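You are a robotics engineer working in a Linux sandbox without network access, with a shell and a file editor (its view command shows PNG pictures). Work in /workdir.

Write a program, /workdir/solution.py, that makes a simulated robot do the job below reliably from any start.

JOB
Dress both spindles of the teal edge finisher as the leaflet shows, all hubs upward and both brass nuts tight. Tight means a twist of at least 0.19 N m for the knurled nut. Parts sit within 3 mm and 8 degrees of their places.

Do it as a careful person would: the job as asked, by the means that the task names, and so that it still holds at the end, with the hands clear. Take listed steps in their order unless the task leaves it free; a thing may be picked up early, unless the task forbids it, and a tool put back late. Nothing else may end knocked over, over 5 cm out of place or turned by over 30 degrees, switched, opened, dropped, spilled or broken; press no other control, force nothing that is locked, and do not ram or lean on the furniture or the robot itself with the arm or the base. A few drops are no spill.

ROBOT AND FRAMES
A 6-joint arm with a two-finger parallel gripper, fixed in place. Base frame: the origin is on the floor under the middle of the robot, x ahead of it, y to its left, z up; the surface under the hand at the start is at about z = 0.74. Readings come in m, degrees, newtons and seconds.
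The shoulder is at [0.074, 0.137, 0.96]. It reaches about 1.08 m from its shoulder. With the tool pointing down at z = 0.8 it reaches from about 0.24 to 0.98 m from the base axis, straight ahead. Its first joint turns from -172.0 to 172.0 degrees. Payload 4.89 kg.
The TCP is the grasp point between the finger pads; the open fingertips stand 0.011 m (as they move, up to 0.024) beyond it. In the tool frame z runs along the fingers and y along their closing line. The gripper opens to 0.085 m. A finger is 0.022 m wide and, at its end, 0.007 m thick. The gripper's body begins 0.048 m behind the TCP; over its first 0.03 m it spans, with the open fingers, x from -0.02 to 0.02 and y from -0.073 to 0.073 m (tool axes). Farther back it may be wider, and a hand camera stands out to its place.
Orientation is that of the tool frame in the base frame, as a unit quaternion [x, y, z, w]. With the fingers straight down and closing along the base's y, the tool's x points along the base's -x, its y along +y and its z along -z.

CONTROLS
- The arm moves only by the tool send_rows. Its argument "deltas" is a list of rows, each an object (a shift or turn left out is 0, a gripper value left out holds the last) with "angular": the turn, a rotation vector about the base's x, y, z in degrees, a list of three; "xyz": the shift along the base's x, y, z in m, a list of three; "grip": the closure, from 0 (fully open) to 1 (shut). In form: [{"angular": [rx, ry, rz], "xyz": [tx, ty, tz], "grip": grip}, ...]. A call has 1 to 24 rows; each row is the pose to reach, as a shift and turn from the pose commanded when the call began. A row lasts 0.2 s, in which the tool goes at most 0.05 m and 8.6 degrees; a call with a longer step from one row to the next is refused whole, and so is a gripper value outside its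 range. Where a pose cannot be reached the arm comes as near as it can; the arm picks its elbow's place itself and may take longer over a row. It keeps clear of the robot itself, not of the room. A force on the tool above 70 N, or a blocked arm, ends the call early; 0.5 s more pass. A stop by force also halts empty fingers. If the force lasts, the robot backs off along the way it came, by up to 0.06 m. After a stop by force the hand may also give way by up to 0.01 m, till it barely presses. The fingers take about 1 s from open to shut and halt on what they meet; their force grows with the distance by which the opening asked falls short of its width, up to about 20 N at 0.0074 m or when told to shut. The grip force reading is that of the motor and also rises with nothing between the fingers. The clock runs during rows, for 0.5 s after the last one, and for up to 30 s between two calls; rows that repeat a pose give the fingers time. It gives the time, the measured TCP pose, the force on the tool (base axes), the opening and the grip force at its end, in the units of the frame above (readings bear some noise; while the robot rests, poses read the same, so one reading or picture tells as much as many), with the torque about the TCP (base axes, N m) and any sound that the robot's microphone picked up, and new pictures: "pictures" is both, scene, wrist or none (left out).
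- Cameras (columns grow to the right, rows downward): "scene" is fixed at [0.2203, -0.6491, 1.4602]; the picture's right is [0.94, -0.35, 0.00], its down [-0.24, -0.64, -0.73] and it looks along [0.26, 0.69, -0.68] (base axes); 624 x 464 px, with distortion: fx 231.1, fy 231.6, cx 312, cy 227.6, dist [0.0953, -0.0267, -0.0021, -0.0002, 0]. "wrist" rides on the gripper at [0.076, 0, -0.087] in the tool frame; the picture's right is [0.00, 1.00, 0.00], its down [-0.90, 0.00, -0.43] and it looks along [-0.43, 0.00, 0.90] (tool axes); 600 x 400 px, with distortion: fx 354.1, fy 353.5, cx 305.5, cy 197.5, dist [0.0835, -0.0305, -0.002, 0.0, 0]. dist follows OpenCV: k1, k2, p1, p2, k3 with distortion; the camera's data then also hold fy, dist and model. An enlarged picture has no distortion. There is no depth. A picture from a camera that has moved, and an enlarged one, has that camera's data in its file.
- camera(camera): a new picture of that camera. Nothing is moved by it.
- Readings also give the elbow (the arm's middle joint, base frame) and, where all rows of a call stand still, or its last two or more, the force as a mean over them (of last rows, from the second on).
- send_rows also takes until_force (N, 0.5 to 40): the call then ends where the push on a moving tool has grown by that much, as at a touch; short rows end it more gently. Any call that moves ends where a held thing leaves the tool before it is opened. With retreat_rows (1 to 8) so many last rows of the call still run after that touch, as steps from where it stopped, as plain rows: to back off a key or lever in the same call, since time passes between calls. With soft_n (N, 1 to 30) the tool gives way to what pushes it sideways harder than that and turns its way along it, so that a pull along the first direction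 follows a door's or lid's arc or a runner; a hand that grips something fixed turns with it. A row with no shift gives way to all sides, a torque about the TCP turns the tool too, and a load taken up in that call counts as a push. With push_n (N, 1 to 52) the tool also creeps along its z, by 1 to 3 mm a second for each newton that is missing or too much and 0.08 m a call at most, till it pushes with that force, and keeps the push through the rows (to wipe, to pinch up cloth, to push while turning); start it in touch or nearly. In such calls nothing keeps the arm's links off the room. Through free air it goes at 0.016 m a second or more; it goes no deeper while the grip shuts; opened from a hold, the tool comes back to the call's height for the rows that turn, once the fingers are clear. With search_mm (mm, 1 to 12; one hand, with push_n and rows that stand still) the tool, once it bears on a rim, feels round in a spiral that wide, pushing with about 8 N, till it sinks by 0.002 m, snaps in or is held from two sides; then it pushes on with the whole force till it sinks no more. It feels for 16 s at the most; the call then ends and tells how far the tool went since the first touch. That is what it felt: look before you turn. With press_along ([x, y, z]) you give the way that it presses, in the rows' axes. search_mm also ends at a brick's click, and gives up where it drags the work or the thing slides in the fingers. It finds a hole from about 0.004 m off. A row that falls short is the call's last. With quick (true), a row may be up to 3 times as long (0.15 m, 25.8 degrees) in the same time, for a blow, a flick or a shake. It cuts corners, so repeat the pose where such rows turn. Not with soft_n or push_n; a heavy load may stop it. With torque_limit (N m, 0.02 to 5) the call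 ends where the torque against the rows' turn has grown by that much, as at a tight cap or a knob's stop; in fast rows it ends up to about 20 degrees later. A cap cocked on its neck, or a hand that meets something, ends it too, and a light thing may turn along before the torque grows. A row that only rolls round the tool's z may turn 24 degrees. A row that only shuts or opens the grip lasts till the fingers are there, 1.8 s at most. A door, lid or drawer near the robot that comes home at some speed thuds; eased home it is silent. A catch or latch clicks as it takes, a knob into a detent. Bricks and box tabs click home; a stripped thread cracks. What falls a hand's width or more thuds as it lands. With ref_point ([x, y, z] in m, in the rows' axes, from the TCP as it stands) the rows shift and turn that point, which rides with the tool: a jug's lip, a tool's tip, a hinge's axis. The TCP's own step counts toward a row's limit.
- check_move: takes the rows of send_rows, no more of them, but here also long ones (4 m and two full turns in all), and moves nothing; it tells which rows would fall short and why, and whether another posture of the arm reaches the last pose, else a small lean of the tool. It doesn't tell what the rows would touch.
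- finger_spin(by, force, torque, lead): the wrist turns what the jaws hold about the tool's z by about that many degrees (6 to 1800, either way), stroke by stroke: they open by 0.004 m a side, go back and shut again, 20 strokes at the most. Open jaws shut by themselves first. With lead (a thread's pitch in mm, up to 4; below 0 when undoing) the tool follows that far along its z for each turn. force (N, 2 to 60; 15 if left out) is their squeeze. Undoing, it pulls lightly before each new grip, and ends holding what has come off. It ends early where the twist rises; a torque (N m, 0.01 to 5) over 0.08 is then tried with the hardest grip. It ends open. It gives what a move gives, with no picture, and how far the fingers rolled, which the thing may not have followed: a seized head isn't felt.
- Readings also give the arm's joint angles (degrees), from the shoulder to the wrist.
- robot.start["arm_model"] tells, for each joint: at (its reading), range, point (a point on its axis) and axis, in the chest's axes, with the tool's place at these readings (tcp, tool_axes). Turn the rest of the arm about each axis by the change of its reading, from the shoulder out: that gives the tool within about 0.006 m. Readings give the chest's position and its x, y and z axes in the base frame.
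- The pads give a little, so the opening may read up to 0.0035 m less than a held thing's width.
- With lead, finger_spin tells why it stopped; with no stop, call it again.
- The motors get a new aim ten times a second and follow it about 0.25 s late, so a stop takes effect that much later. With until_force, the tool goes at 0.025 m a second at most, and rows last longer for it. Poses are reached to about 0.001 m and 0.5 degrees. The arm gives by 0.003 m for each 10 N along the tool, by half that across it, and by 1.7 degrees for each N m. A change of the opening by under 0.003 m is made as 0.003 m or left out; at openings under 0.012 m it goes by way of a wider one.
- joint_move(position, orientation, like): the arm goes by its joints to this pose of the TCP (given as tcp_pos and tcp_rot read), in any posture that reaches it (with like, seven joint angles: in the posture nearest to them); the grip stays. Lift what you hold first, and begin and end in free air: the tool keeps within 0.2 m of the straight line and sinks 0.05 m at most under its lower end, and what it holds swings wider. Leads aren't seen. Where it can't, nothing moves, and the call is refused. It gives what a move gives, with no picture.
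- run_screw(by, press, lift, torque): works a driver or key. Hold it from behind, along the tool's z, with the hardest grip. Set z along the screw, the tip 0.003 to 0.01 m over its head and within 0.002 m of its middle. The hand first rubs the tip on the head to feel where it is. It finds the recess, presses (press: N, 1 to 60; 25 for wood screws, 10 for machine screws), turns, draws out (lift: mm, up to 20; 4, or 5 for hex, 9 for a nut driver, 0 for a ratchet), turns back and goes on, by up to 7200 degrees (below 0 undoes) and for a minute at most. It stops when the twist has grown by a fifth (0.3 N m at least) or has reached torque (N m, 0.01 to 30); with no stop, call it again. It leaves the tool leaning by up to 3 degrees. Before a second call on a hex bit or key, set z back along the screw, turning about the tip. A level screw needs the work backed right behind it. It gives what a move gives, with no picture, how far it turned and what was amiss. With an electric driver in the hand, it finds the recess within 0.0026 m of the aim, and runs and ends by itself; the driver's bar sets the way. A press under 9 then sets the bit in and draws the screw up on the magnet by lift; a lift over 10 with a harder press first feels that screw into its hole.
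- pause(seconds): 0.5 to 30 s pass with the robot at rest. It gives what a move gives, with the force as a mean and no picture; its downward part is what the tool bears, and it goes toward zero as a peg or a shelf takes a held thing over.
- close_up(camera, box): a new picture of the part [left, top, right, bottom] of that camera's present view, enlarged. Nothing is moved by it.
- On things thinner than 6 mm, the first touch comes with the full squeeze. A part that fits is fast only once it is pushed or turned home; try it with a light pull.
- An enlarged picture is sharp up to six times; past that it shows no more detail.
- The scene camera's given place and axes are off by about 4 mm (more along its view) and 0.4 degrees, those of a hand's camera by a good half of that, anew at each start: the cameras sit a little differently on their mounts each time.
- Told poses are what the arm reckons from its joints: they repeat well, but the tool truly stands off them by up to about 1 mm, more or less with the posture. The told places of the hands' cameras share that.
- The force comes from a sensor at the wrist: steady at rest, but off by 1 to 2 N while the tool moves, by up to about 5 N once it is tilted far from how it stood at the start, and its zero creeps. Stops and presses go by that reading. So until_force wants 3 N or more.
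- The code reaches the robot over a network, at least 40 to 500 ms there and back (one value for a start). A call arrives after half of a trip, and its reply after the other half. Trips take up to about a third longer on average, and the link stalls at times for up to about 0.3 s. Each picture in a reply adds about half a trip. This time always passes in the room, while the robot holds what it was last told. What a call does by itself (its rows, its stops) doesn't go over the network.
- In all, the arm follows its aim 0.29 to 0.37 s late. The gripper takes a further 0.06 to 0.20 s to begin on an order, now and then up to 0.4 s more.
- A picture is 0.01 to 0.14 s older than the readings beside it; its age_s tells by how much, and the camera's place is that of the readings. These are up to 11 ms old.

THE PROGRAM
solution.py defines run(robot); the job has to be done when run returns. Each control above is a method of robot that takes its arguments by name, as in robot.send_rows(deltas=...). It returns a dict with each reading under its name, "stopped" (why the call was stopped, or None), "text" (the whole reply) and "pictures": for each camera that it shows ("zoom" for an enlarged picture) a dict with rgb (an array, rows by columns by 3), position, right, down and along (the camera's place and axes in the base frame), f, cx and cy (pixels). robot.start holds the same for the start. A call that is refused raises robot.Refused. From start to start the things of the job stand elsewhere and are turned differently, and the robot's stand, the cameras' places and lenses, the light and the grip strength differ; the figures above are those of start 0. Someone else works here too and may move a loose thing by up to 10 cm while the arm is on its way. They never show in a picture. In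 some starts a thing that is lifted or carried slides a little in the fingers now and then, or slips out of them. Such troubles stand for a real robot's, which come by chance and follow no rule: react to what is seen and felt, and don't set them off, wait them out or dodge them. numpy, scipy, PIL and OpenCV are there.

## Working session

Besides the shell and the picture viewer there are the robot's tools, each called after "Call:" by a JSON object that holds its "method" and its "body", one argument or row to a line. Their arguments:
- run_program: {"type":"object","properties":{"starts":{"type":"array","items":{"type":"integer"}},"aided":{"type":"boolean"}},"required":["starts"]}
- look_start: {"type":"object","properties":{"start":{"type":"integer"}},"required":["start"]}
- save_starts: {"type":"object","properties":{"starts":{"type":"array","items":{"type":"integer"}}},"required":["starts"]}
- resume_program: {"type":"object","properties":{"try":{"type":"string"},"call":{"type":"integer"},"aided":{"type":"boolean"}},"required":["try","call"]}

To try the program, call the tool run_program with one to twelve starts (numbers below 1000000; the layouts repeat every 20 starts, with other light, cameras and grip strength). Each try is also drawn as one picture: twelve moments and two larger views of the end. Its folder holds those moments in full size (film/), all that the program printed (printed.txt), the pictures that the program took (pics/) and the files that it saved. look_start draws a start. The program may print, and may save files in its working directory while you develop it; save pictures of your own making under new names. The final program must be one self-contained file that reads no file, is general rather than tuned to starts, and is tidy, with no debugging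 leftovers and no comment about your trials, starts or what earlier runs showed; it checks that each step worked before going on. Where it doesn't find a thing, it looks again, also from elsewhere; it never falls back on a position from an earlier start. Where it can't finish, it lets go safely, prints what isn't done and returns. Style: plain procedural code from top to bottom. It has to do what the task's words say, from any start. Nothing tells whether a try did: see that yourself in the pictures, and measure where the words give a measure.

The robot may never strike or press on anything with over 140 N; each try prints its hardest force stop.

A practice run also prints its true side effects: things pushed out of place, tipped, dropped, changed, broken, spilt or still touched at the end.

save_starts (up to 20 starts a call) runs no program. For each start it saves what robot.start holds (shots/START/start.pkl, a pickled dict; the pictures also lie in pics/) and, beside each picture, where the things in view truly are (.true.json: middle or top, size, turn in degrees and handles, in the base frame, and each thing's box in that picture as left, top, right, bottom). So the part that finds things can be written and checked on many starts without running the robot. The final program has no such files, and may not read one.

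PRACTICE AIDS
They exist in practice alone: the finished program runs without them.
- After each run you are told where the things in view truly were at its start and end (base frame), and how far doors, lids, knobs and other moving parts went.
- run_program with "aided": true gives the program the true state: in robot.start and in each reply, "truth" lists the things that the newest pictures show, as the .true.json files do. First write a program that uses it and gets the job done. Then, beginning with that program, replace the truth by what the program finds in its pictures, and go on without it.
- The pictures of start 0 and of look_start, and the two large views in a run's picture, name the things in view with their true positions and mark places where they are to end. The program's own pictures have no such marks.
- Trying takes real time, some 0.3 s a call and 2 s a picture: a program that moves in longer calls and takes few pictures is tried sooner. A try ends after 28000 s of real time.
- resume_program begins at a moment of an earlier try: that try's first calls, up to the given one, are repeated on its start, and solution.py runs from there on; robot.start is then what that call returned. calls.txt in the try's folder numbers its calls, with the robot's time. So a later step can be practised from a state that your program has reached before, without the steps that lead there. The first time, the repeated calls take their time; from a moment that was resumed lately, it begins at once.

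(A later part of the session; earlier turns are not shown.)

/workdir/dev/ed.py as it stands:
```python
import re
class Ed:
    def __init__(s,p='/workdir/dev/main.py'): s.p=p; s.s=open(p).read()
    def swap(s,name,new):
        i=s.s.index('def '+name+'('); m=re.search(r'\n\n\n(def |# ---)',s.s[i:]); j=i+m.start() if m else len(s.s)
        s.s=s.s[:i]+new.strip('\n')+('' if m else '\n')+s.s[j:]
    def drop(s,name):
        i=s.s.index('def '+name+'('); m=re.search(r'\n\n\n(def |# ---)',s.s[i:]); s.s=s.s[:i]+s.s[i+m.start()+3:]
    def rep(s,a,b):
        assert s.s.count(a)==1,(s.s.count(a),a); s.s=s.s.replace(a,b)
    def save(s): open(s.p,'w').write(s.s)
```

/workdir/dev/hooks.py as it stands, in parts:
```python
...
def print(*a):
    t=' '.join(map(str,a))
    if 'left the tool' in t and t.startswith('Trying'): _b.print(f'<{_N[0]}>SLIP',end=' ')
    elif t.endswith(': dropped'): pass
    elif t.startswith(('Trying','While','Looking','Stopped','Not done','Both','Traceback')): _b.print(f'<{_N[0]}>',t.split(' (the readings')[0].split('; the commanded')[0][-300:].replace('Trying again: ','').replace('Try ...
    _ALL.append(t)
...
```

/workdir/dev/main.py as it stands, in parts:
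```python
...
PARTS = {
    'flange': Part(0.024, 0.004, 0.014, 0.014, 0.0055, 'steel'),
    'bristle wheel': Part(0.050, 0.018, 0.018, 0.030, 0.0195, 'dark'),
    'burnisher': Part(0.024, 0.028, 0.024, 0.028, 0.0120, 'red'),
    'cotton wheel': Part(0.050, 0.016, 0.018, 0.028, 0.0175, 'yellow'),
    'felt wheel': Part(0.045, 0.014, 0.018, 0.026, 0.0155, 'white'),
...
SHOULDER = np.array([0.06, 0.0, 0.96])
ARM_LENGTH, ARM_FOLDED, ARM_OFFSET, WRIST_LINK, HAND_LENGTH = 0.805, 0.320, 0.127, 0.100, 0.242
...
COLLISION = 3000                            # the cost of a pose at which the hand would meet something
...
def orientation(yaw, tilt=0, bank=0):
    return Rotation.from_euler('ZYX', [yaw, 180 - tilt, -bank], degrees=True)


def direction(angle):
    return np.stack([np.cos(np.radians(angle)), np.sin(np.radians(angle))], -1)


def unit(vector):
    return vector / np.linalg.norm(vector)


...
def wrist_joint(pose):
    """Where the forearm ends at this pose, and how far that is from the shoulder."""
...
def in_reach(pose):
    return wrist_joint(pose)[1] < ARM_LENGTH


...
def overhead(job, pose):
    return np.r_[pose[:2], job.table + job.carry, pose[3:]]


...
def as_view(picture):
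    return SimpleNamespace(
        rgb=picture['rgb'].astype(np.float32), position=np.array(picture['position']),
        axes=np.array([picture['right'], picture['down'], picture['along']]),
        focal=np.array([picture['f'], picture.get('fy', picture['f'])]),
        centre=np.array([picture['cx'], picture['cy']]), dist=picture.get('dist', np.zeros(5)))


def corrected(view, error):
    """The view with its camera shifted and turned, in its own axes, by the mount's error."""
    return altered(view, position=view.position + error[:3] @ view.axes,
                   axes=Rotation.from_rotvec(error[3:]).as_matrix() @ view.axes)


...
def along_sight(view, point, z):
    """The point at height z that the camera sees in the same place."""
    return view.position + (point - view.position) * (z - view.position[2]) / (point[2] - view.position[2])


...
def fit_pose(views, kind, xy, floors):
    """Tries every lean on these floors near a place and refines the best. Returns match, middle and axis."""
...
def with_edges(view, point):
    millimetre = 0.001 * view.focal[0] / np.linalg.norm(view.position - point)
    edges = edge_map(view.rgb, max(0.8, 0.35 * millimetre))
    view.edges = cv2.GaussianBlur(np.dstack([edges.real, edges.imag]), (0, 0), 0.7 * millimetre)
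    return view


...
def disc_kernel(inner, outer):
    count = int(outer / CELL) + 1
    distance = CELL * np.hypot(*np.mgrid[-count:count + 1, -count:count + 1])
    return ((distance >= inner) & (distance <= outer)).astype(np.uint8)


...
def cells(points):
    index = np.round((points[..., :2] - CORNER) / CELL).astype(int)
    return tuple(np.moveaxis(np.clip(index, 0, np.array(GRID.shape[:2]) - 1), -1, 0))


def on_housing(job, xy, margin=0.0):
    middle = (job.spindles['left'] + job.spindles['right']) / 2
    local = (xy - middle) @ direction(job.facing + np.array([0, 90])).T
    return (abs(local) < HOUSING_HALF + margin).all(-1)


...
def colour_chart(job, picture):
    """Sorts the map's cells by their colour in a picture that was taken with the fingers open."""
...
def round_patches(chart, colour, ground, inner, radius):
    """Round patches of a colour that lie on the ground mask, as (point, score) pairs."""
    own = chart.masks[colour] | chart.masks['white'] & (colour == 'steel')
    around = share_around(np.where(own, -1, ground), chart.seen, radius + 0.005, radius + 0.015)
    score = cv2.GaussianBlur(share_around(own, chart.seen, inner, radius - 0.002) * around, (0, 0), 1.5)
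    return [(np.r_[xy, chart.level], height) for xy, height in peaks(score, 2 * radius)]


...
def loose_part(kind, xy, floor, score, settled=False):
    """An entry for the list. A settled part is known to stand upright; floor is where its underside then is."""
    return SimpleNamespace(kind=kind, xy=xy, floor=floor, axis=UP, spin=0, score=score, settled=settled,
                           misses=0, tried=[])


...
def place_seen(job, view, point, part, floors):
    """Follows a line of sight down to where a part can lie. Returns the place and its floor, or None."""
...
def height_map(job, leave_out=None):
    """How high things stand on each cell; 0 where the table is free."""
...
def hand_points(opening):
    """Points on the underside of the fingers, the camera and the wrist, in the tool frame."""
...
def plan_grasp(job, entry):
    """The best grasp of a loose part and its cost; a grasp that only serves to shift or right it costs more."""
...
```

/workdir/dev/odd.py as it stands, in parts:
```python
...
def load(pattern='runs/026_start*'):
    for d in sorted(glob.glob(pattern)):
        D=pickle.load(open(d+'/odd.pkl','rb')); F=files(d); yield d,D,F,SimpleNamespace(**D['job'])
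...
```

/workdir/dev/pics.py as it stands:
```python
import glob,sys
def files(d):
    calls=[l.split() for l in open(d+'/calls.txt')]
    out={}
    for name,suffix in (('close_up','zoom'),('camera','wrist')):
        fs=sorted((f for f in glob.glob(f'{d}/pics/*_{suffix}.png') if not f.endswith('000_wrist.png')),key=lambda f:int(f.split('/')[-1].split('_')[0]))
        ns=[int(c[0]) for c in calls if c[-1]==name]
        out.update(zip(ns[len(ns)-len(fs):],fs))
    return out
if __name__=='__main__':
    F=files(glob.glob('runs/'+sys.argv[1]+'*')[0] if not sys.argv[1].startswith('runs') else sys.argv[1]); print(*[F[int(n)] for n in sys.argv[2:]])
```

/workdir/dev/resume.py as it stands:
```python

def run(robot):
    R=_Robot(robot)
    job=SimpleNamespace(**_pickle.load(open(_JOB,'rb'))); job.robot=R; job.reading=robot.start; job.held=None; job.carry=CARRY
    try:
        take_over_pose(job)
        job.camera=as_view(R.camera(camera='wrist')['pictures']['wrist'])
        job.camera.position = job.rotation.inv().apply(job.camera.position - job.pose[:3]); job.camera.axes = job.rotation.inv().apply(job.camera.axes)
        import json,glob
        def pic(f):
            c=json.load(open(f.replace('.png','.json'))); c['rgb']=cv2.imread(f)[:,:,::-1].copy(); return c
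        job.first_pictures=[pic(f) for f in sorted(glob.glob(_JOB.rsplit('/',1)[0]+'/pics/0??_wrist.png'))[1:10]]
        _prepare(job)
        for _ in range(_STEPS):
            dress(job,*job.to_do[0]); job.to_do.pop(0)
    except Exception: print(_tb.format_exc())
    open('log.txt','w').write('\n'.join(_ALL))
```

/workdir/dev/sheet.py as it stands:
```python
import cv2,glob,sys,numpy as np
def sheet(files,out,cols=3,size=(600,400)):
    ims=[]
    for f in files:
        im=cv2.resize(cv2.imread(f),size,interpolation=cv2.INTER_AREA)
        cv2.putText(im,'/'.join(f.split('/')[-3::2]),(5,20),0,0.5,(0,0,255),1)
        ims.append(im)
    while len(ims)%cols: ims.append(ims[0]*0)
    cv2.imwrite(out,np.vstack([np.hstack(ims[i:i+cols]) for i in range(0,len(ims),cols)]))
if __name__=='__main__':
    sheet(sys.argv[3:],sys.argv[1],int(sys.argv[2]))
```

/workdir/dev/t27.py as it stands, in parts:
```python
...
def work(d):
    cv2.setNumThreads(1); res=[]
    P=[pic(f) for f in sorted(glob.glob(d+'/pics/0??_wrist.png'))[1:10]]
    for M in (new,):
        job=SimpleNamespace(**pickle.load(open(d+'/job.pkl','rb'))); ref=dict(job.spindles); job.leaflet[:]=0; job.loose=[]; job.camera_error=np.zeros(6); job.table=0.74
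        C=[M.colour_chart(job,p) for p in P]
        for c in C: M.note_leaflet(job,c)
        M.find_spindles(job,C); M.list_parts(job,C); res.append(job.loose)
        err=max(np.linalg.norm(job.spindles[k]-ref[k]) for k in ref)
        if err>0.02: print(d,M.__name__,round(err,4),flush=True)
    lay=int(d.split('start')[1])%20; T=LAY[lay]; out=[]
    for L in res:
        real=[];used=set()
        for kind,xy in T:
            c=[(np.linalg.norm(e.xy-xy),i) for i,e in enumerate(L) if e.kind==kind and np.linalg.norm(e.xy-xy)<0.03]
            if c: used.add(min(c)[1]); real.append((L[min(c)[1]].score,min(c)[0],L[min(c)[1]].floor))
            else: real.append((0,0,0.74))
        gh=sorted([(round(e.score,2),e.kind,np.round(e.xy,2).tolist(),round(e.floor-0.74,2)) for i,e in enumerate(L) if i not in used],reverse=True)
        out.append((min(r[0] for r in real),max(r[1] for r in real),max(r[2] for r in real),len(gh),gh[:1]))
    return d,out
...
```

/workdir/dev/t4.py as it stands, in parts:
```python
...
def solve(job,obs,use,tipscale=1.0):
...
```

```bash
cd /workdir; grep -v truth runs/049_start5212/log.txt | cut -c1-220 | awk '/DROPPED spacer/{f=1} f' | head -48; python3 dev/pics.py runs/049_start5212 623 625 627 ; grep -n "close_up\|camera" runs/049_start5216/calls.txt | awk '$1+0>350 && $1+0<372' | tr '\n' ';'
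```

```text
Trying: DROPPED spacer spindle (0.728, 0.018, 0.796, 180)
Trying again: dropped
  [598] t=1333.4 p=[0.7666, -0.0716, 0.9643] F=[0.3, 0.3, -0.4] T=[-0.05, 0.04, -0.03] w=0.0848 g=0.1  
  [600] t=1335.7 p=[0.7392, -0.0707, 0.9648] F=[0.8, 0.1, -1.3] T=[0.02, 0.11, -0.02] w=0.0848 g=0.1  
  [601] best_outline () -> ([0.767, -0.0752, 0.8825, 0.0, 0.0, 0.0], 0.1146)
  [601] height_on_spindle (spacer, right) -> None
  [602] t=1337.3 p=[0.7392, -0.0707, 0.9648] F=[0.7, -0.1, -1.4] T=[0.04, 0.1, -0.01] w=0.0848 g=0.0  
  [623] t=1379.0 p=[0.7275, 0.0198, 0.9641] F=[0.0, 0.1, 0.4] T=[-0.01, 0.0, -0.01] w=0.0848 g=0.1  
  [630] fit_pose (spacer) -> (0.4687, [0.7282, 0.0183, 0.7952], [-0.0382, -0.0023, 0.9993])
  [630] measure_fallen () -> True
  [630] find_part (spacer) -> {kind=spacer, xy=[0.7282, 0.0183], floor=0.7892, axis=[0.0, 0.0, 1.0], spin=0, score=0.8745, settled=False, misses=0}
  [630] plan_grasp () -> (3385.0000, ([0.7282, 0.0183, 0.815, 1.5656, 0.0, 0.0], 0.0260, 0.0380, 0.0055, [0.0, 0.0], (0.0000, 0), True))
  [630] plan_grasp () -> (3385.0000, ([0.7632, 0.0183, 0.815, 1.4874, 0.0, 0.0], 0.0260, 0.0380, 0.0055, [0.0, 0.0], (0.0000, 0), True))
  [630] plan_grasp () -> (3385.0000, ([0.7882, 0.0183, 0.815, 1.4362, 0.0, 0.0], 0.0260, 0.0380, 0.0055, [0.0, 0.0], (0.0000, 0), True))
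  [630] plan_grasp () -> (3385.0000, ([0.762, 0.0273, 0.815, 2.2285, 0.0, 0.0], 0.0260, 0.0380, 0.0055, [0.0, 0.0], (0.0000, 0), True))
  [630] plan_grasp () -> (3385.0000, ([0.7862, 0.0338, 0.815, 2.6639, 0.0, 0.0], 0.0260, 0.0380, 0.0055, [0.0, 0.0], (0.0000, 0), True))
  [630] plan_grasp () -> (3385.0000, ([0.7585, 0.0358, 0.815, 2.9306, 0.0, 0.0], 0.0260, 0.0380, 0.0055, [0.0, 0.0], (0.0000, 0), True))
  [630] plan_grasp () -> (3385.0000, ([0.7802, 0.0483, 0.815, 3.8335, 0.0, 0.0], 0.0260, 0.0380, 0.0055, [0.0, 0.0], (0.0000, 0), True))
  [630] plan_grasp () -> (3385.0000, ([0.753, 0.043, 0.815, 3.5516, 0.0, 0.0], 0.0260, 0.0380, 0.0055, [0.0, 0.0], (0.0000, 0), True))
  [630] plan_grasp () -> (3385.0000, ([0.7707, 0.0607, 0.815, 4.8809, 0.0, 0.0], 0.0260, 0.0380, 0.0055, [0.0, 0.0], (0.0000, 0), True))
  [630] plan_grasp () -> (3385.0000, ([0.7457, 0.0486, 0.815, 4.0518, 0.0, 0.0], 0.0260, 0.0380, 0.0055, [0.0, 0.0], (0.0000, 0), True))
  [630] plan_grasp () -> (3385.0000, ([0.7582, 0.0702, 0.815, 5.743, 0.0, 0.0], 0.0260, 0.0380, 0.0055, [0.0, 0.0], (0.0000, 0), True))
  [630] plan_grasp () -> (3385.0000, ([0.7373, 0.0521, 0.815, 4.3963, 0.0, 0.0], 0.0260, 0.0380, 0.0055, [0.0, 0.0], (0.0000, 0), True))
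  [630] plan_grasp () -> (3385.0000, ([0.7438, 0.0762, 0.815, 6.3605, 0.0, 0.0], 0.0260, 0.0380, 0.0055, [0.0, 0.0], (0.0000, 0), True))
  [630] plan_grasp () -> (3385.0000, ([0.7282, 0.0533, 0.815, 4.5574, 0.0, 0.0], 0.0260, 0.0380, 0.0055, [0.0, 0.0], (0.0000, 0), True))
  [630] plan_grasp () -> (3385.0000, ([0.7282, 0.0783, 0.815, 6.6801, 0.0, 0.0], 0.0260, 0.0380, 0.0055, [0.0, 0.0], (0.0000, 0), True))
  [630] plan_grasp () -> (3385.0000, ([0.7192, 0.0521, 0.815, 4.5168, 0.0, 0.0], 0.0260, 0.0380, 0.0055, [0.0, 0.0], (0.0000, 0), True))
  [630] plan_grasp () -> (3385.0000, ([0.7127, 0.0762, 0.815, 6.6608, 0.0, 0.0], 0.0260, 0.0380, 0.0055, [0.0, 0.0], (0.0000, 0), True))
  [630] plan_grasp () -> (3385.0000, ([0.7107, 0.0486, 0.815, 4.2692, 0.0, 0.0], 0.0260, 0.0380, 0.0055, [0.0, 0.0], (0.0000, 0), True))
  [630] plan_grasp () -> (120.0000, ([0.6939, 0.0697, 0.8165, 6.2794, 10.0, 0.0], 0.0260, 0.0380, 0.0055, [0.0, 0.0], (10.0000, 0), True))
  [630] plan_grasp () -> (136.0000, ([0.6992, 0.042, 0.8165, 13.8245, 10.0, 0.0], 0.0260, 0.0380, 0.0055, [0.0, 0.0], (10.0000, 0), True))
  [630] plan_grasp () -> (25.5000, ([0.6858, 0.0607, 0.815, 0.5397, 0.0, 0.0], 0.0260, 0.0380, 0.0055, [0.0, 0.0], (0.0000, 0), True))
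  [630] plan_grasp () -> (120.5000, ([0.6936, 0.0351, 0.8165, 8.2092, 10.0, 0.0], 0.0260, 0.0380, 0.0055, [0.0, 0.0], (10.0000, 0), True))
  [630] plan_grasp () -> (10.0000, ([0.6763, 0.0483, 0.815, 4.4786, 0.0, 0.0], 0.0260, 0.0380, 0.0055, [0.0, 0.0], (0.0000, 0), True))
  [630] plan_grasp () -> (120.0000, ([0.69, 0.0271, 0.8165, 2.4664, 10.0, 0.0], 0.0260, 0.0380, 0.0055, [0.0, 0.0], (10.0000, 0), True))
  [630] plan_grasp () -> (0.0000, ([0.6703, 0.0338, 0.815, 3.1701, 0.0, 0.0], 0.0260, 0.0380, 0.0055, [0.0, 0.0], (0.0000, 0), True))
  [630] plan_grasp () -> (120.0000, ([0.6888, 0.0181, 0.8165, 1.6525, 10.0, 0.0], 0.0260, 0.0380, 0.0055, [0.0, 0.0], (10.0000, 0), True))
  [630] plan_grasp () -> (0.0000, ([0.6682, 0.0183, 0.815, 1.7206, 0.0, 0.0], 0.0260, 0.0380, 0.0055, [0.0, 0.0], (0.0000, 0), True))
  [630] plan_grasp () -> (120.0000, ([0.69, 0.0091, 0.8165, 0.8317, 10.0, 0.0], 0.0260, 0.0380, 0.0055, [0.0, 0.0], (10.0000, 0), True))
  [630] plan_grasp () -> (0.0000, ([0.6703, 0.0027, 0.815, 0.2574, 0.0, 0.0], 0.0260, 0.0380, 0.0055, [0.0, 0.0], (0.0000, 0), True))
  [630] plan_grasp () -> (120.0000, ([0.6935, 0.0008, 0.8165, 0.0689, 10.0, 0.0], 0.0260, 0.0380, 0.0055, [0.0, 0.0], (10.0000, 0), True))
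  [630] plan_grasp () -> (10.0000, ([0.6763, -0.0117, 0.815, -1.0904, 0.0, 0.0], 0.0260, 0.0380, 0.0055, [0.0, 0.0], (0.0000, 0), True))
  [630] plan_grasp () -> (135.0000, ([0.6991, -0.0064, 0.8165, -0.5771, 10.0, 0.0], 0.0260, 0.0380, 0.0055, [0.0, 0.0], (10.0000, 0), True))
  [630] plan_grasp () -> (25.0000, ([0.6858, -0.0242, 0.815, -2.2107, 0.0, 0.0], 0.0260, 0.0380, 0.0055, [0.0, 0.0], (0.0000, 0), True))
  [630] plan_grasp () -> (495.5000, ([0.7064, -0.0116, 0.8165, -6.0604, 10.0, 0.0], 0.0260, 0.0380, 0.0055, [0.0, 0.0], (10.0000, 0), True))
  [630] plan_grasp () -> (120.5000, ([0.6939, -0.0331, 0.8165, -8.0221, 10.0, 0.0], 0.0260, 0.0380, 0.0055, [0.0, 0.0], (10.0000, 0), True))
  [630] plan_grasp () -> (3385.0000, ([0.7192, -0.0155, 0.815, -1.3507, 0.0, 0.0], 0.0260, 0.0380, 0.0055, [0.0, 0.0], (0.0000, 0), True))
  [630] plan_grasp () -> (3385.0000, ([0.7127, -0.0397, 0.815, -3.4798, 0.0, 0.0], 0.0260, 0.0380, 0.0055, [0.0, 0.0], (0.0000, 0), True))
351:351 701.8 s camera;354:354 715.7 s camera;356:356 720.7 s close_up;358:358 725.2 s close_up;360:360 729.6 s close_up;363:363 741.1 s camera;365:365 746.1 s close_up;367:367 750.6 s close_up;369:369 755.0 s close_up;Traceback (most recent call last):
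  File "/workdir/dev/pics.py", line 11, in <module>
    F=files(glob.glob('runs/'+sys.argv[1]+'*')[0] if not sys.argv[1].startswith('runs') else sys.argv[1]); print(*[F[int(n)] for n in sys.argv[2:]])
                                                                                                                   ~^^^^^^^^
KeyError: 623
```

```bash
cd /workdir; sed -n 126,152p runs/049_start5204/calls.txt | tr '\n' ';'; F="$(python3 dev/pics.py runs/049_start5204 136 155) $(python3 dev/pics.py runs/049_start5216 354 358 360) $(python3 dev/pics.py runs/049_start5212 624)"; python3 dev/sheet.py dev/a.png 3 $F; grep -v truth runs/049_start5204/log.txt | head -16 | cut -c1-200 | grep "table"; grep "^table" runs/049_start5204/log.txt
```

```text
126 252.5 s send_rows;127 258.1 s send_rows;128 262.6 s send_rows;129 263.8 s send_rows;130 265.8 s send_rows;131 267.3 s send_rows;132 269.1 s send_rows;133 269.2 s close_up;134 273.1 s send_rows;135 274.1 s send_rows;136 274.2 s camera;137 279.3 s send_rows;138 279.4 s close_up;139 283.7 s send_rows;140 283.8 s close_up;141 288.1 s send_rows;142 288.2 s close_up;143 300.3 s send_rows;144 301.9 s send_rows;145 307.5 s send_rows;146 311.9 s send_rows;147 313.0 s pause;148 314.4 s send_rows;149 316.8 s send_rows;150 319.8 s send_rows;151 321.0 s send_rows;152 321.1 s close_up;table 0.7394 spindles ([0.7174, 0.0752], [0.7172, -0.0748]) facing -0.0550 err [-0.0004, -0.0006, 0.0027, -0.0057, -0.0027, -0.0018] bounds ([0.5121, -0.4676], [0.8777, 0.3672])
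```

View /workdir/dev/a.png

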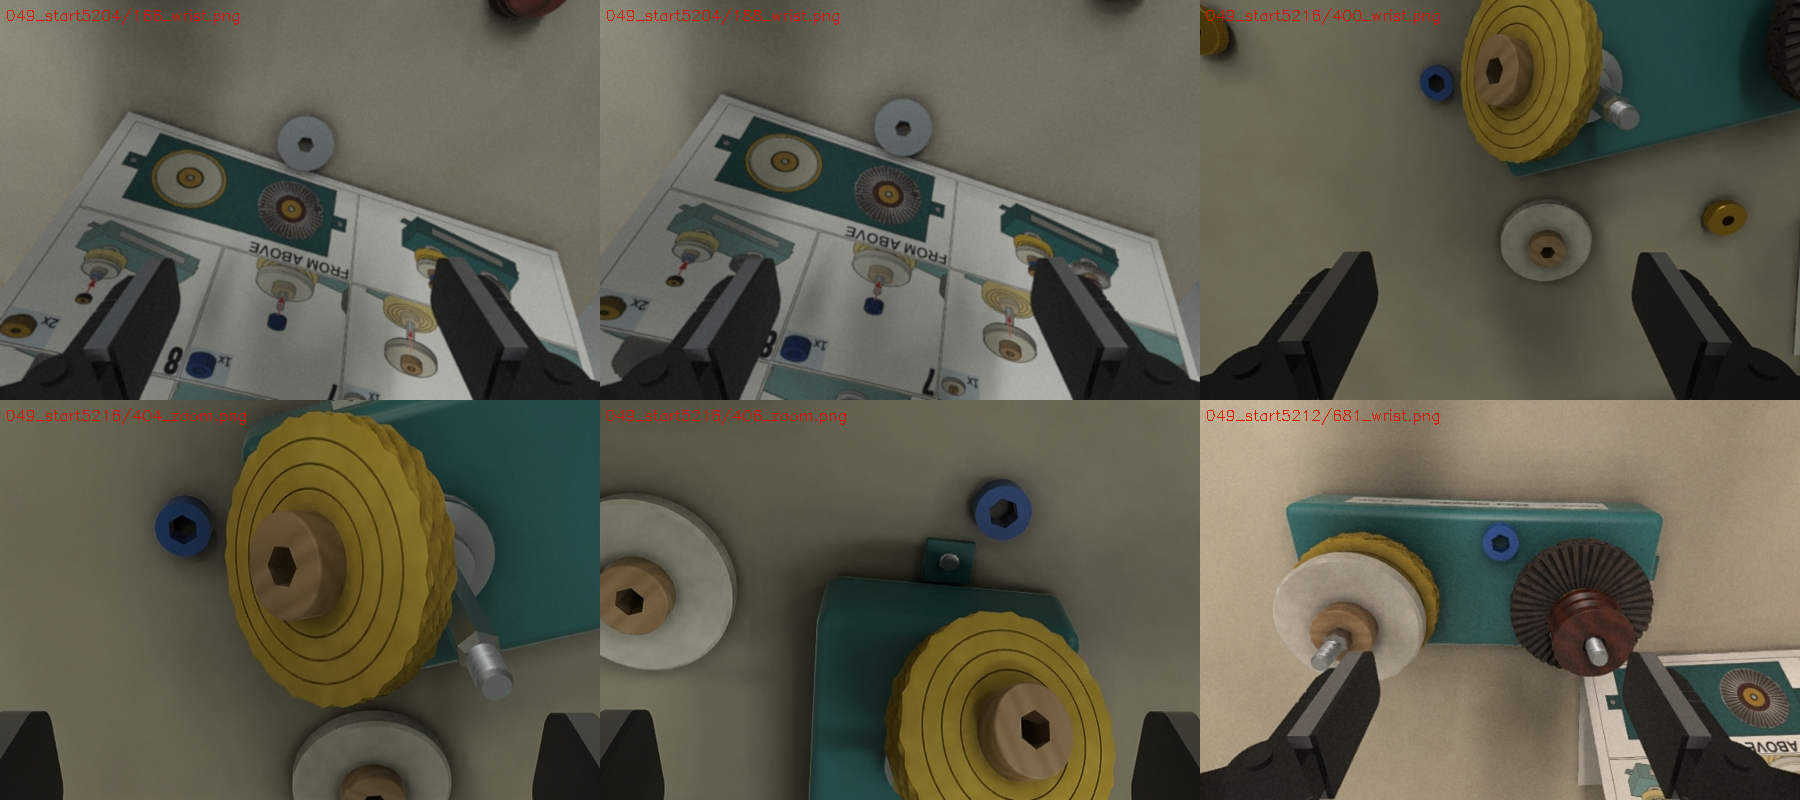

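```bash
cd /workdir; ls shots | head -3; python3 - <<'E'
import pickle,numpy as np,sys,importlib.util
sys.path.insert(0,'dev')
import main as M
s=pickle.load(open('shots/4/start.pkl','rb'))
am=s['arm_model']
print(am if len(str(am))<2500 else str(am)[:2500])
print(s['chest position'],s['tcp_pos'],s['elbow'])
pose=np.array([0.8689,0.2546,0.8045,-2.8,53,0])
print(M.wrist_joint(pose))
E
grep -n -i "forearm\|blocked" runs/*/log.txt | grep "Trying" | cut -c1-150 | head -20
```

```text
0
1
10
{'at': [17.74, 0.26, 0.0, 92.28, 92.59, 90.02, 17.66], 'range': [[-170.0, 170.0], [-95.0, 112.0], [0.0, 0.0], [2.0, 164.0], [-66.0, 273.0], [-170.0, 170.0], [-175.0, 175.0]], 'point': [[0.06, 0.0, 0.0], [0.018, 0.1314, 0.0], [0.018, 0.1314, 0.0], [0.0597, 0.0073, 0.425], [0.4327, 0.1266, 0.4076], [0.394, 0.2475, 0.4076], [0.4893, 0.278, 0.3077]], 'axis': [[0.0, 0.0, 1.0], [-0.3047, 0.9525, 0.0], [0.0, 0.0, 0.0], [-0.3047, 0.9525, 0.0], [0.3047, -0.9525, 0.0], [-0.9525, -0.3047, -0.0008], [0.0009, -0.0001, -1.0]], 'slides': [False, False, False, False, False, False, False], 'tcp': [0.4895, 0.278, 0.1657], 'tool_axes': [[-1.0, -0.0014, -0.0009], [-0.0014, 1.0, -0.0001], [0.0009, -0.0001, -1.0]]}
[-0.0, 0.0, 0.96] [0.4893, 0.278, 1.1257] [0.0597, 0.007, 1.385]
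(array([0.61574447, 0.25095442, 0.87130558]), np.float64(0.6029657822815666))
runs/049_start5204/log.txt:148:Trying again: stopped in row 16: the arm was blocked (forearm on something outside); the commanded pose is now the meas
```

```bash
cd /workdir; cat > solution.py <<'E'
def run(robot):
    print(robot.start['joint angles'], robot.start['elbow'], robot.start['tcp_pos'])
    robot.camera(camera='scene')
    robot.close_up(camera='scene', box=[230, 90, 430, 240])
E
```

```text
(no output)
```

Call:
{"method": "resume_program", "body": {
  "try": "049_start5204",
  "call": 146
}}

```text
start 5204: the program ran to its end; ended at 312 s after 2 calls; force stops 0; side effects: none; picture: runs/050_start5204/film.png
truly, at the start (base frame, m): steel flange middle [0.853, 0.038, 0.747], turned -133.0 degrees; bristle wheel middle [0.508, 0.051, 0.755], turned -110.0 degrees; grooved burnisher middle [0.721, 0.368, 0.754], turned 173.0 degrees; steel flange middle [0.557, -0.08, 0.747], turned -66.0 degrees; cotton wheel middle [0.827, -0.467, 0.754], turned -38.0 degrees; felt wheel middle [0.872, -0.137, 0.753], turned 179.0 degrees; spacer middle [0.512, -0.323, 0.746], turned -79.0 degrees; knurled nut middle [0.635, 0.227, 0.748], turned -114.0 degrees; knurled nut middle [0.598, -0.17, 0.748], turned -164.0 degrees
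truly, at the end (base frame, m): steel flange middle [0.717, 0.075, 0.809], turned -150.0 degrees; bristle wheel middle [0.508, 0.051, 0.755], turned -110.0 degrees; grooved burnisher middle [0.721, 0.368, 0.754], turned 173.0 degrees; steel flange middle [0.878, 0.253, 0.747], turned -53.0 degrees; cotton wheel middle [0.827, -0.467, 0.754], turned -38.0 degrees; felt wheel middle [0.872, -0.137, 0.753], turned 179.0 degrees; knurled nut middle [0.635, 0.227, 0.748], turned -114.0 degrees; leaflet middle [1.002, 0.31, 0.873], turned -92.0 degrees
[11.7, 58.3, 0.0, 85.3, 196.6, 101.7, 8.7] [0.4131, 0.0801, 1.183] [0.8687, 0.2546, 0.8044]
```

```bash
cd /workdir; ls runs/050_start5204/pics | tail -6; ls runs/050_start5204/film | tail -5; python3 dev/sheet.py dev/a.png 2 $(ls runs/050_start5204/pics/*scene.png | tail -1) $(ls runs/050_start5204/pics/*zoom.png | tail -1) $(ls runs/050_start5204/film/*.png | tail -2)
```

```text
180_scene.json
180_scene.png
181_zoom.json
181_zoom.png
07_168s.png
08_200s.png
09_242s.png
10_288s.png
11_312s.png
```

View /workdir/dev/a.png

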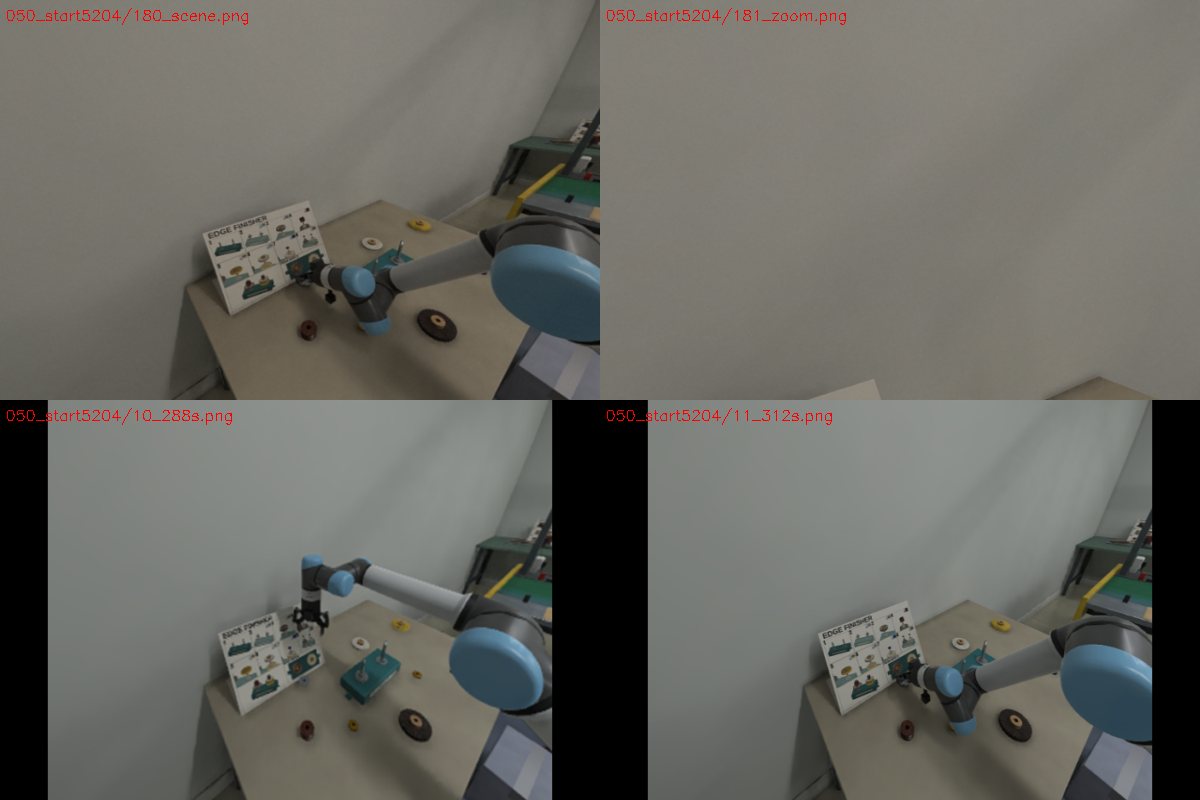

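```bash
cd /workdir; cat > dev/t29.py <<'E'
import numpy as np,re,glob,sys
sys.path.insert(0,'dev'); import main as M
def end(pose):
    axis=M.orientation(*pose[3:]).apply([0,0,1]); c=pose[:3]-M.HAND_LENGTH*axis-M.SHOULDER
    sw=np.arcsin(M.ARM_OFFSET/max(np.hypot(*c[:2]),M.ARM_OFFSET)); h=np.degrees(np.arctan2(c[1],c[0])-sw)
    s=np.r_[M.direction(h+90),0]; j=c+M.WRIST_LINK*M.unit(np.cross(s,axis))
    return M.SHOULDER+j-0.12*s,h
rows=[]
for f in sorted(glob.glob('runs/0[34]*_start*/log.txt')):
    t=open(f).read(); m=re.search(r'spindles \((\[.*?\]), (\[.*?\])\)',t)
    if not m: continue
    S=[np.array(eval(m[1])),np.array(eval(m[2]))]; mid=(S[0]+S[1])/2
    L=t.split('\n')
    for i,l in enumerate(L):
        m=re.search(r'plan_grasp \(\) -> \(([\d.]+), \(\[(.*?)\]',l)
        if m and i and 'find_part' in L[i-1] and i+1<len(L) and 'plan_grasp' not in L[i+1]:
            p=np.array(eval(m[2])); 
            if 'blocked' in ' '.join(L[i:i+4]): p[2]=0.8045
            e,h=end(p)
            best=None
            for s,tip in zip(S,(0.889,0.897)):
                v=np.r_[s,min(tip,e[2])]-e; d=np.linalg.norm(v)
                if best is None or d<best[0]: best=(d,v[:2]@M.direction(h),v[:2]@M.direction(h+90),v[2])
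            hd=np.linalg.norm(np.r_[np.maximum(abs(e[:2]-mid)-M.HOUSING_HALF,0),e[2]-0.79])
            rows.append((min(best[0],hd),f[5:18],np.round(p,2).tolist(),np.round(best,3).tolist(),round(hd,3),'DROP' in t))
rows.sort(key=lambda r:r[0]); seen=set()
for r in rows[:200]:
    k=tuple(r[2][:2])
    if k in seen or r[0]>0.115: continue
    seen.add(k); print(*r[1:])
E
python3 dev/t29.py
```

```text
030_start206/ [0.98, -0.22, 0.77, -13.18, 20.0, 0.0] [0.083, -0.018, 0.044, -0.068] 0.175 True
035_start1626 [0.98, -0.21, 0.77, -13.07, 20.0, 0.0] [0.083, -0.018, 0.044, -0.068] 0.175 False
049_start5204 [0.87, 0.25, 0.8, -2.81, 53.0, 0.0] [0.096, 0.063, -0.073, 0.0] 0.083 True
043_start5111 [0.96, -0.14, 0.76, -43.73, 10.0, 0.0] [0.093, 0.006, 0.025, -0.09] 0.197 True
043_start5111 [0.95, -0.12, 0.77, -12.64, 10.0, 0.0] [0.1, 0.026, 0.032, -0.091] 0.198 True
049_start5213 [0.88, -0.0, 0.78, -3.96, 0.0, -52.0] [0.1, -0.082, 0.02, -0.054] 0.155 True
034_start314/ [0.94, -0.03, 0.78, -1.88, 10.0, 0.0] [0.105, -0.011, 0.0, -0.104] 0.211 False
030_start202/ [0.88, -0.02, 0.78, -5.35, 0.0, -52.0] [0.106, -0.084, 0.033, -0.055] 0.156 True
049_start5204 [0.78, 0.25, 0.76, -16.06, 53.0, 0.0] [0.178, 0.113, -0.138, 0.0] 0.106 True
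039_start4019 [0.94, -0.05, 0.77, 11.91, 10.0, 0.0] [0.106, 0.044, -0.012, -0.096] 0.203 False
043_start5111 [0.94, -0.1, 0.77, -161.34, -10.0, 0.0] [0.107, 0.036, 0.038, -0.094] 0.201 True
039_start4011 [0.94, -0.11, 0.77, -156.64, -10.0, 0.0] [0.109, 0.029, 0.043, -0.096] 0.203 False
040_start5015 [0.88, 0.02, 0.77, 1.13, 0.0, 0.0] [0.114, 0.002, 0.015, -0.113] 0.22 True
```

```bash
cd /workdir; python3 - <<'E'
import sys; sys.path.insert(0,'dev')
from ed import Ed
e=Ed()
e.swap('wrist_joint','''
def wrist_joints(pose):
    """Where the forearm ends at this pose, and where the wrist's next joint is, to the left of that."""
    axis = orientation(*pose[3:]).apply([0, 0, 1])
    centre = pose[:3] - HAND_LENGTH * axis - SHOULDER
    swing = np.arcsin(ARM_OFFSET / max(np.hypot(*centre[:2]), ARM_OFFSET))
    sideways = np.r_[direction(np.degrees(np.arctan2(centre[1], centre[0]) - swing) + 90), 0]
    joint = SHOULDER + centre + WRIST_LINK * unit(np.cross(sideways, axis))
    return joint - ARM_OFFSET * sideways, joint
''')
e.rep("return wrist_joint(pose)[1] < ARM_LENGTH","return np.linalg.norm(wrist_joints(pose)[0] - SHOULDER) < ARM_LENGTH")
e.swap('surroundings','''
def surroundings(job, opening, leave_out=None):
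    """The shapes of the hand and of a wrist joint, and the height map widened by some margins, each with its cost."""
    heights = height_map(job, leave_out)
    margins = [(cv2.dilate(heights, disc_kernel(0, margin)), penalty) for margin, penalty
               in ((0.002, COLLISION), (0.005, 300), (0.008, 60), (0.012, 15), (0.02, 10))]
    rings = (0.01, 0.085), (0.025, 0.085), (0.042, 0.065), (0.06, 0.065)
    casing = np.array([[*radius * way, -depth] for radius, depth in rings for way in direction(range(0, 360, 20))])
    return hand_points(opening), casing, margins
''')
e.swap('pose_cost','''
def pose_cost(job, around, pose):
    """What a pose costs by nearness to other things and to the robot's base; infinite if it is out of reach."""
    hand, casing, margins = around
    forearm, joint = wrist_joints(pose)
    if joint[2] < job.table + 0.09 or not in_reach(pose) or not in_reach(overhead(job, pose)):
        return np.inf
    points = np.vstack([pose[:3] + orientation(*pose[3:]).apply(hand), forearm + casing, joint + casing])
    under = cells(points)
    folded = 40 * np.hypot(*pose[4:]) * max(ARM_FOLDED - np.linalg.norm(joint[:2] - SHOULDER[:2]), 0)
    return folded + sum(penalty for layer, penalty in margins if (layer[under] > points[:, 2]).any())
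''')
e.save()
E
cat > dev/t30.py <<'E'
import numpy as np,glob,sys,pickle
from types import SimpleNamespace
sys.path.insert(0,'dev'); import main as M, main_v9 as O
seen=set(); n=0
for d in sorted(glob.glob('runs/045_start*')+glob.glob('runs/039_start*')+glob.glob('runs/036_start*')+glob.glob('runs/035_start*')):
    lay=int(d.split('start')[1])%20
    if lay in seen: continue
    seen.add(lay)
    for f in sorted(glob.glob(d+'/job_*.pkl'),key=lambda f:int(f.split('_')[-1][:-4])):
        job=SimpleNamespace(**pickle.load(open(f,'rb'))); job.carry=M.CARRY
        for e in job.loose:
            for k,v in dict(misses=0,tried=[],axis=M.UP).items():
                if not hasattr(e,k): setattr(e,k,v)
        for e in job.loose:
            if e.kind==job.to_do[0][0] and e.score>0.7:
                a,b=O.plan_grasp(job,e),M.plan_grasp(job,e); n+=1
                if abs(a[0]-b[0])>0.01: print(lay,e.kind,np.round(e.xy,2),round(a[0]),a[1].pose[3:].round(),'->',round(b[0]),b[1].pose[3:].round())
print(len(seen),n)
job=SimpleNamespace(**pickle.load(open('runs/049_start5204/job_133.pkl','rb')))
e=M.loose_part('flange',np.array([0.8787,0.2533]),0.7394,1); e.axis=-M.UP
job.loose=[o for o in job.loose if np.linalg.norm(o.xy-e.xy)>0.05]
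for X in (O,M):
    c,g=X.plan_grasp(job,e); print(c,g.pose.round(3))
E
python3 dev/t30.py
```

```text
7 felt wheel [ 0.99 -0.18] 122 [ 4. 20.  0.] -> 123 [19. 20.  0.]
20 132
310.0 [ 0.869  0.254  0.763 -2.808 53.     0.   ]
587.0 [ 0.879  0.253  0.763 -2.808  0.     0.   ]
```

```bash
cd /workdir; cat > dev/t31.py <<'E'
import numpy as np,glob,sys,pickle,json,cv2,time
from types import SimpleNamespace
sys.path.insert(0,'dev'); import main as M, pics
d='runs/049_start5216'; F=pics.files(d)
job=SimpleNamespace(**pickle.load(open(d+'/job.pkl','rb')))
def pic(f):
    c=json.load(open(f.replace('.png','.json'))); c['rgb']=cv2.imread(f)[:,:,::-1].copy(); return c
true=np.array([0.744,-0.169,0.837])
for calls in ((356,358,360),(365,367,369)):
    views=[M.with_edges(M.corrected(M.as_view(pic(F[c])),job.camera_error),true) for c in calls]
    # where the views' axes cross
    A=0;b=0
    for v in views:
        r=M.unit(np.r_[(np.array(v.rgb.shape[1::-1])/2-v.centre)/v.focal,1]@v.axes); P=np.eye(3)-np.outer(r,r); A=A+P; b=b+P@v.position
    print('aim',np.linalg.solve(A,b).round(3))
    print(M.fit_pose(views,'cotton wheel',true[:2],[0.74,0.757,0.79]))
for n,f in sorted(F.items()):
    if 331<n<364 and 'wrist' in f:
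        ch=M.colour_chart(job,pic(f)); job.dressed={'left':['flange','bristle wheel','burnisher'],'right':['flange']}; job.loose=[]
        ground = ch.masks['table'] | ch.seen & M.on_housing(job, M.GRID, 0.05)
        floors=np.maximum(M.height_map(job),job.table,dtype=float)
        for p,s in M.round_patches(ch,'yellow',ground,0.026,0.05):
            if np.linalg.norm(p[:2]-true[:2])<0.12: print(n,round(s,2),M.along_sight(ch.view,p,0.837).round(3),M.place_seen(job,ch.view,p,M.PARTS['cotton wheel'],floors))
E
python3 dev/t31.py
```

```text
aim [ 0.79  -0.186  0.76 ]
(np.float64(0.4651143880880035), array([ 0.74396511, -0.16920201,  0.83602814]), array([-0.3635384 , -0.68329809,  0.63320103]))
aim [ 0.78  -0.166  0.812]
(np.float64(0.5132609935896403), array([ 0.74394805, -0.16919247,  0.83599198]), array([-0.35537694, -0.68141366,  0.63983018]))
335 0.33 [ 0.703 -0.214  0.837] None
337 0.38 [ 0.709 -0.157  0.837] (array([ 0.74678498, -0.16810953]), np.float64(0.7925642728805542))
343 0.47 [ 0.73  -0.159  0.837] (array([ 0.75083949, -0.16994891]), np.float64(0.7925642728805542))
345 0.47 [ 0.725 -0.18   0.837] (array([ 0.74554762, -0.16597622]), np.float64(0.7925642728805542))
349 0.41 [ 0.738 -0.165  0.837] (array([ 0.74688939, -0.1765214 ]), np.float64(0.7925642728805542))
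354 0.3 [ 0.773 -0.163  0.837] (array([ 0.78158137, -0.16289046]), np.float64(0.7925642728805542))
363 0.33 [ 0.771 -0.163  0.837] (array([ 0.78010004, -0.16604831]), np.float64(0.7925642728805542))
```

```bash
cd /workdir; python3 - <<'E'
import sys; sys.path.insert(0,'dev')
from ed import Ed
e=Ed()
e.rep("""    places = np.r_[xy, 0] + 0.002 * np.mgrid[-12:13, -12:13, :1].reshape(3, -1).T
    guesses = []
""","""    reach, guesses = max(0.024, 0.85 * PARTS[kind].radius), []
    places = np.r_[xy, 0] + np.mgrid[-reach:reach:0.002, -reach:reach:0.002, :1].reshape(3, -1).T
""")
e.save()
E
cat >> dev/t31.py <<'E'
t=time.time(); print(M.fit_pose(views,'cotton wheel',np.array([0.78,-0.166]),[0.74,0.757,0.79]),time.time()-t)
E
python3 dev/t31.py | tail -1; ls runs/049_start5216/*.pkl
(cat dev/main.py dev/hooks.py dev/resume.py; printf "_JOB='$(ls /workdir/runs/049_start5216/job_3*.pkl)'; _STEPS=1\ndef _prepare(job):\n    job.loose=[]; look_around(job,'cotton wheel',0)\n") > solution.py; tail -3 solution.py
```

```text
(np.float64(0.5132887968062696), array([ 0.743961  , -0.16923505,  0.83596052]), array([-0.35565033, -0.68118408,  0.63992272])) 11.300230503082275
runs/049_start5216/job.pkl
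runs/049_start5216/job_139.pkl
runs/049_start5216/job_235.pkl
runs/049_start5216/job_307.pkl
runs/049_start5216/job_42.pkl
runs/049_start5216/job_67.pkl
_JOB='/workdir/runs/049_start5216/job_307.pkl'; _STEPS=1
def _prepare(job):
    job.loose=[]; look_around(job,'cotton wheel',0)
```

Call:
{"method": "resume_program", "body": {
  "try": "049_start5216",
  "call": 331
}}

```text
start 5216: the program ran to its end; ended at 817 s after 66 calls; force stops 0; side effects: none; picture: runs/051_start5216/film.png
truly, at the start (base frame, m): steel flange middle [0.64, -0.011, 0.747], turned -52.0 degrees; bristle wheel middle [0.75, 0.203, 0.755], turned -155.0 degrees; grooved burnisher middle [0.686, 0.316, 0.754], turned -2.0 degrees; steel flange middle [0.677, -0.467, 0.747], turned -79.0 degrees; cotton wheel middle [0.554, -0.14, 0.754], turned -66.0 degrees; felt wheel middle [0.916, -0.176, 0.753], turned 50.0 degrees; spacer middle [0.746, -0.231, 0.746], turned 16.0 degrees; knurled nut middle [0.929, -0.009, 0.748], turned -180.0 degrees; knurled nut middle [0.671, -0.386, 0.748], turned 69.0 degrees
truly, at the end (base frame, m): bristle wheel middle [0.767, 0.025, 0.831], turned -90.0 degrees; grooved burnisher middle [0.767, 0.025, 0.86], turned 30.0 degrees; cotton wheel middle [0.767, -0.125, 0.83], turned -150.0 degrees; felt wheel middle [0.916, -0.176, 0.753], turned 50.0 degrees; spacer middle [0.746, -0.231, 0.746], turned 16.0 degrees; knurled nut middle [0.929, -0.009, 0.748], turned -180.0 degrees; knurled nut middle [0.671, -0.386, 0.748], turned 69.0 degrees
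```

```bash
cd /workdir; awk '/DROPPED nut edge/{f=1} f' runs/049_start5204/log.txt | grep -v "plan_grasp\|truth" | cut -c1-200 | head -40; awk '/DROPPED nut edge/{f=1} f' runs/049_start5204/log.txt | grep -A1 find_part | cut -c1-200;  grep "close_up\|camera" runs/049_start5204/calls.txt | awk '$1+0>878 && $1+0<905' | tr '\n' ';'
```

```text
Trying: DROPPED nut edge (0.717, 0.075, 0.882, 0)
Trying again: dropped
  [816] t=1898.6 p=[0.6523, -0.0264, 0.9644] F=[-0.3, 0.7, 0.6] T=[-0.12, -0.06, -0.05] w=0.0853 g=0.0  
  [818] t=1901.0 p=[0.6871, -0.072, 0.9649] F=[-0.1, 0.9, 0.1] T=[-0.15, -0.02, -0.03] w=0.0853 g=0.0  
  [819] best_outline () -> ([0.7171, -0.0745, 0.8954, 0.0, 0.0, 0.0], 0.4764)
  [819] height_on_spindle (nut, right) -> None
  [820] t=1902.2 p=[0.6871, -0.072, 0.9649] F=[0.1, 0.8, 0.0] T=[-0.14, -0.01, -0.04] w=0.0853 g=0.0  
  [841] t=1941.4 p=[0.717, 0.075, 1.035] F=[-0.2, 0.8, 0.7] T=[-0.13, -0.04, -0.02] w=0.0853 g=0.0  
  [848] fit_pose (nut) -> (0.7057, [0.7178, 0.075, 0.8805], [0.0042, 0.0074, 1.0])
  [848] measure_fallen () -> False
  [850] t=1970.7 p=[0.7172, -0.0749, 1.0345] F=[-0.2, 1.0, 0.7] T=[-0.16, -0.05, -0.05] w=0.0853 g=0.1  
  [857] fit_pose (nut) -> (0.2537, [0.717, -0.075, 0.8846], [-0.1037, -0.0103, -0.9946])
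  [857] measure_fallen () -> False
  [859] t=1999.7 p=[0.7169, 0.0749, 1.035] F=[-0.7, 0.3, 0.6] T=[-0.06, -0.12, -0.03] w=0.0853 g=0.1  
  [866] fit_pose (nut) -> (0.7012, [0.7176, 0.0752, 0.8804], [-0.0027, 0.0011, 1.0])
  [866] measure_fallen () -> False
  [868] t=2029.4 p=[0.7166, -0.0755, 1.0346] F=[0.1, 0.5, 0.4] T=[-0.08, 0.0, -0.04] w=0.0853 g=0.0  
  [875] fit_pose (nut) -> (0.2518, [0.7162, -0.075, 0.885], [-0.1566, -0.0204, -0.9875])
  [875] measure_fallen () -> False
  [877] t=2058.0 p=[0.6722, -0.0729, 0.9648] F=[0.3, 0.3, 0.3] T=[-0.05, 0.03, -0.02] w=0.0853 g=0.0  
  [884] fit_pose (nut) -> (0.1265, [0.693, -0.0948, 0.843], [0.0566, 0.0817, 0.995])
  [884] measure_fallen () -> False
  [886] t=2082.9 p=[0.7179, -0.0271, 0.9644] F=[-0.2, 0.3, 0.7] T=[-0.06, -0.07, -0.02] w=0.0853 g=0.1  
  [893] fit_pose (nut) -> (0.2628, [0.7115, -0.051, 0.8262], [0.1823, -0.0443, 0.9823])
  [893] measure_fallen () -> True
  [893] find_part (nut) -> {kind=nut, xy=[0.7115, -0.051], floor=0.8182, axis=[0.1823, -0.0443, 0.9823], spin=0, score=0.3335, settled=False, misses=0}
Trying again: the nut could not be taken where it lay
  [895] t=2128.9 p=[0.7144, -0.0917, 0.9646] F=[-0.3, 0.8, 0.7] T=[-0.13, -0.07, -0.03] w=0.0853 g=0.1  
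  [897] t=2134.3 p=[0.6868, -0.0712, 0.9643] F=[0.0, 0.8, 0.7] T=[-0.12, -0.03, -0.03] w=0.0853 g=0.0  
  [898] best_outline () -> ([0.7169, -0.0745, 0.8954, 0.0, 0.0, 0.0], 0.4411)
  [898] height_on_spindle (nut, right) -> None
  [900] t=2136.8 p=[0.6924, -0.1207, 0.965] F=[0.0, 0.7, 0.6] T=[-0.11, 0.0, -0.04] w=0.0853 g=0.0  
  [907] fit_pose (nut) -> (0.2042, [0.6983, -0.1053, 0.8095], [0.2046, 0.6467, 0.7348])
  [907] measure_fallen () -> False
  [909] t=2161.9 p=[0.674, -0.0602, 0.964] F=[-0.1, 0.3, 0.8] T=[-0.04, -0.03, -0.03] w=0.0853 g=0.1  
  [916] fit_pose (nut) -> (0.1201, [0.6877, -0.0607, 0.8459], [-0.0329, 0.3514, 0.9356])
  [916] measure_fallen () -> False
  [917] t=2183.9 p=[0.6887, -0.1177, 0.9647] F=[-0.4, 0.7, 1.0] T=[-0.1, -0.07, -0.03] w=0.0853 g=0.0  
  [938] t=2224.0 p=[0.7167, 0.0751, 1.0349] F=[0.1, 0.8, 0.7] T=[-0.11, 0.0, -0.02] w=0.0853 g=0.0  
  [945] fit_pose (nut) -> (0.7031, [0.7175, 0.0751, 0.8805], [-0.003, 0.0082, 1.0])
  [893] find_part (nut) -> {kind=nut, xy=[0.7115, -0.051], floor=0.8182, axis=[0.1823, -0.0443, 0.9823], spin=0, score=0.3335, settled=False, misses=0}
  [893] plan_grasp () -> (3486.2714, ([0.7112, -0.0509, 0.8469, -14.474, 0.0, 0.0], 0.0340, 0.0460, 0.0080, [0.0, 0.0], (10.8102, 0), True))
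880 2063.0 s close_up;882 2067.5 s close_up;884 2071.9 s close_up;887 2083.1 s camera;889 2088.0 s close_up;891 2092.4 s close_up;893 2096.8 s close_up;898 2134.4 s close_up;901 2136.9 s camera;903 2141.8 s close_up;
```

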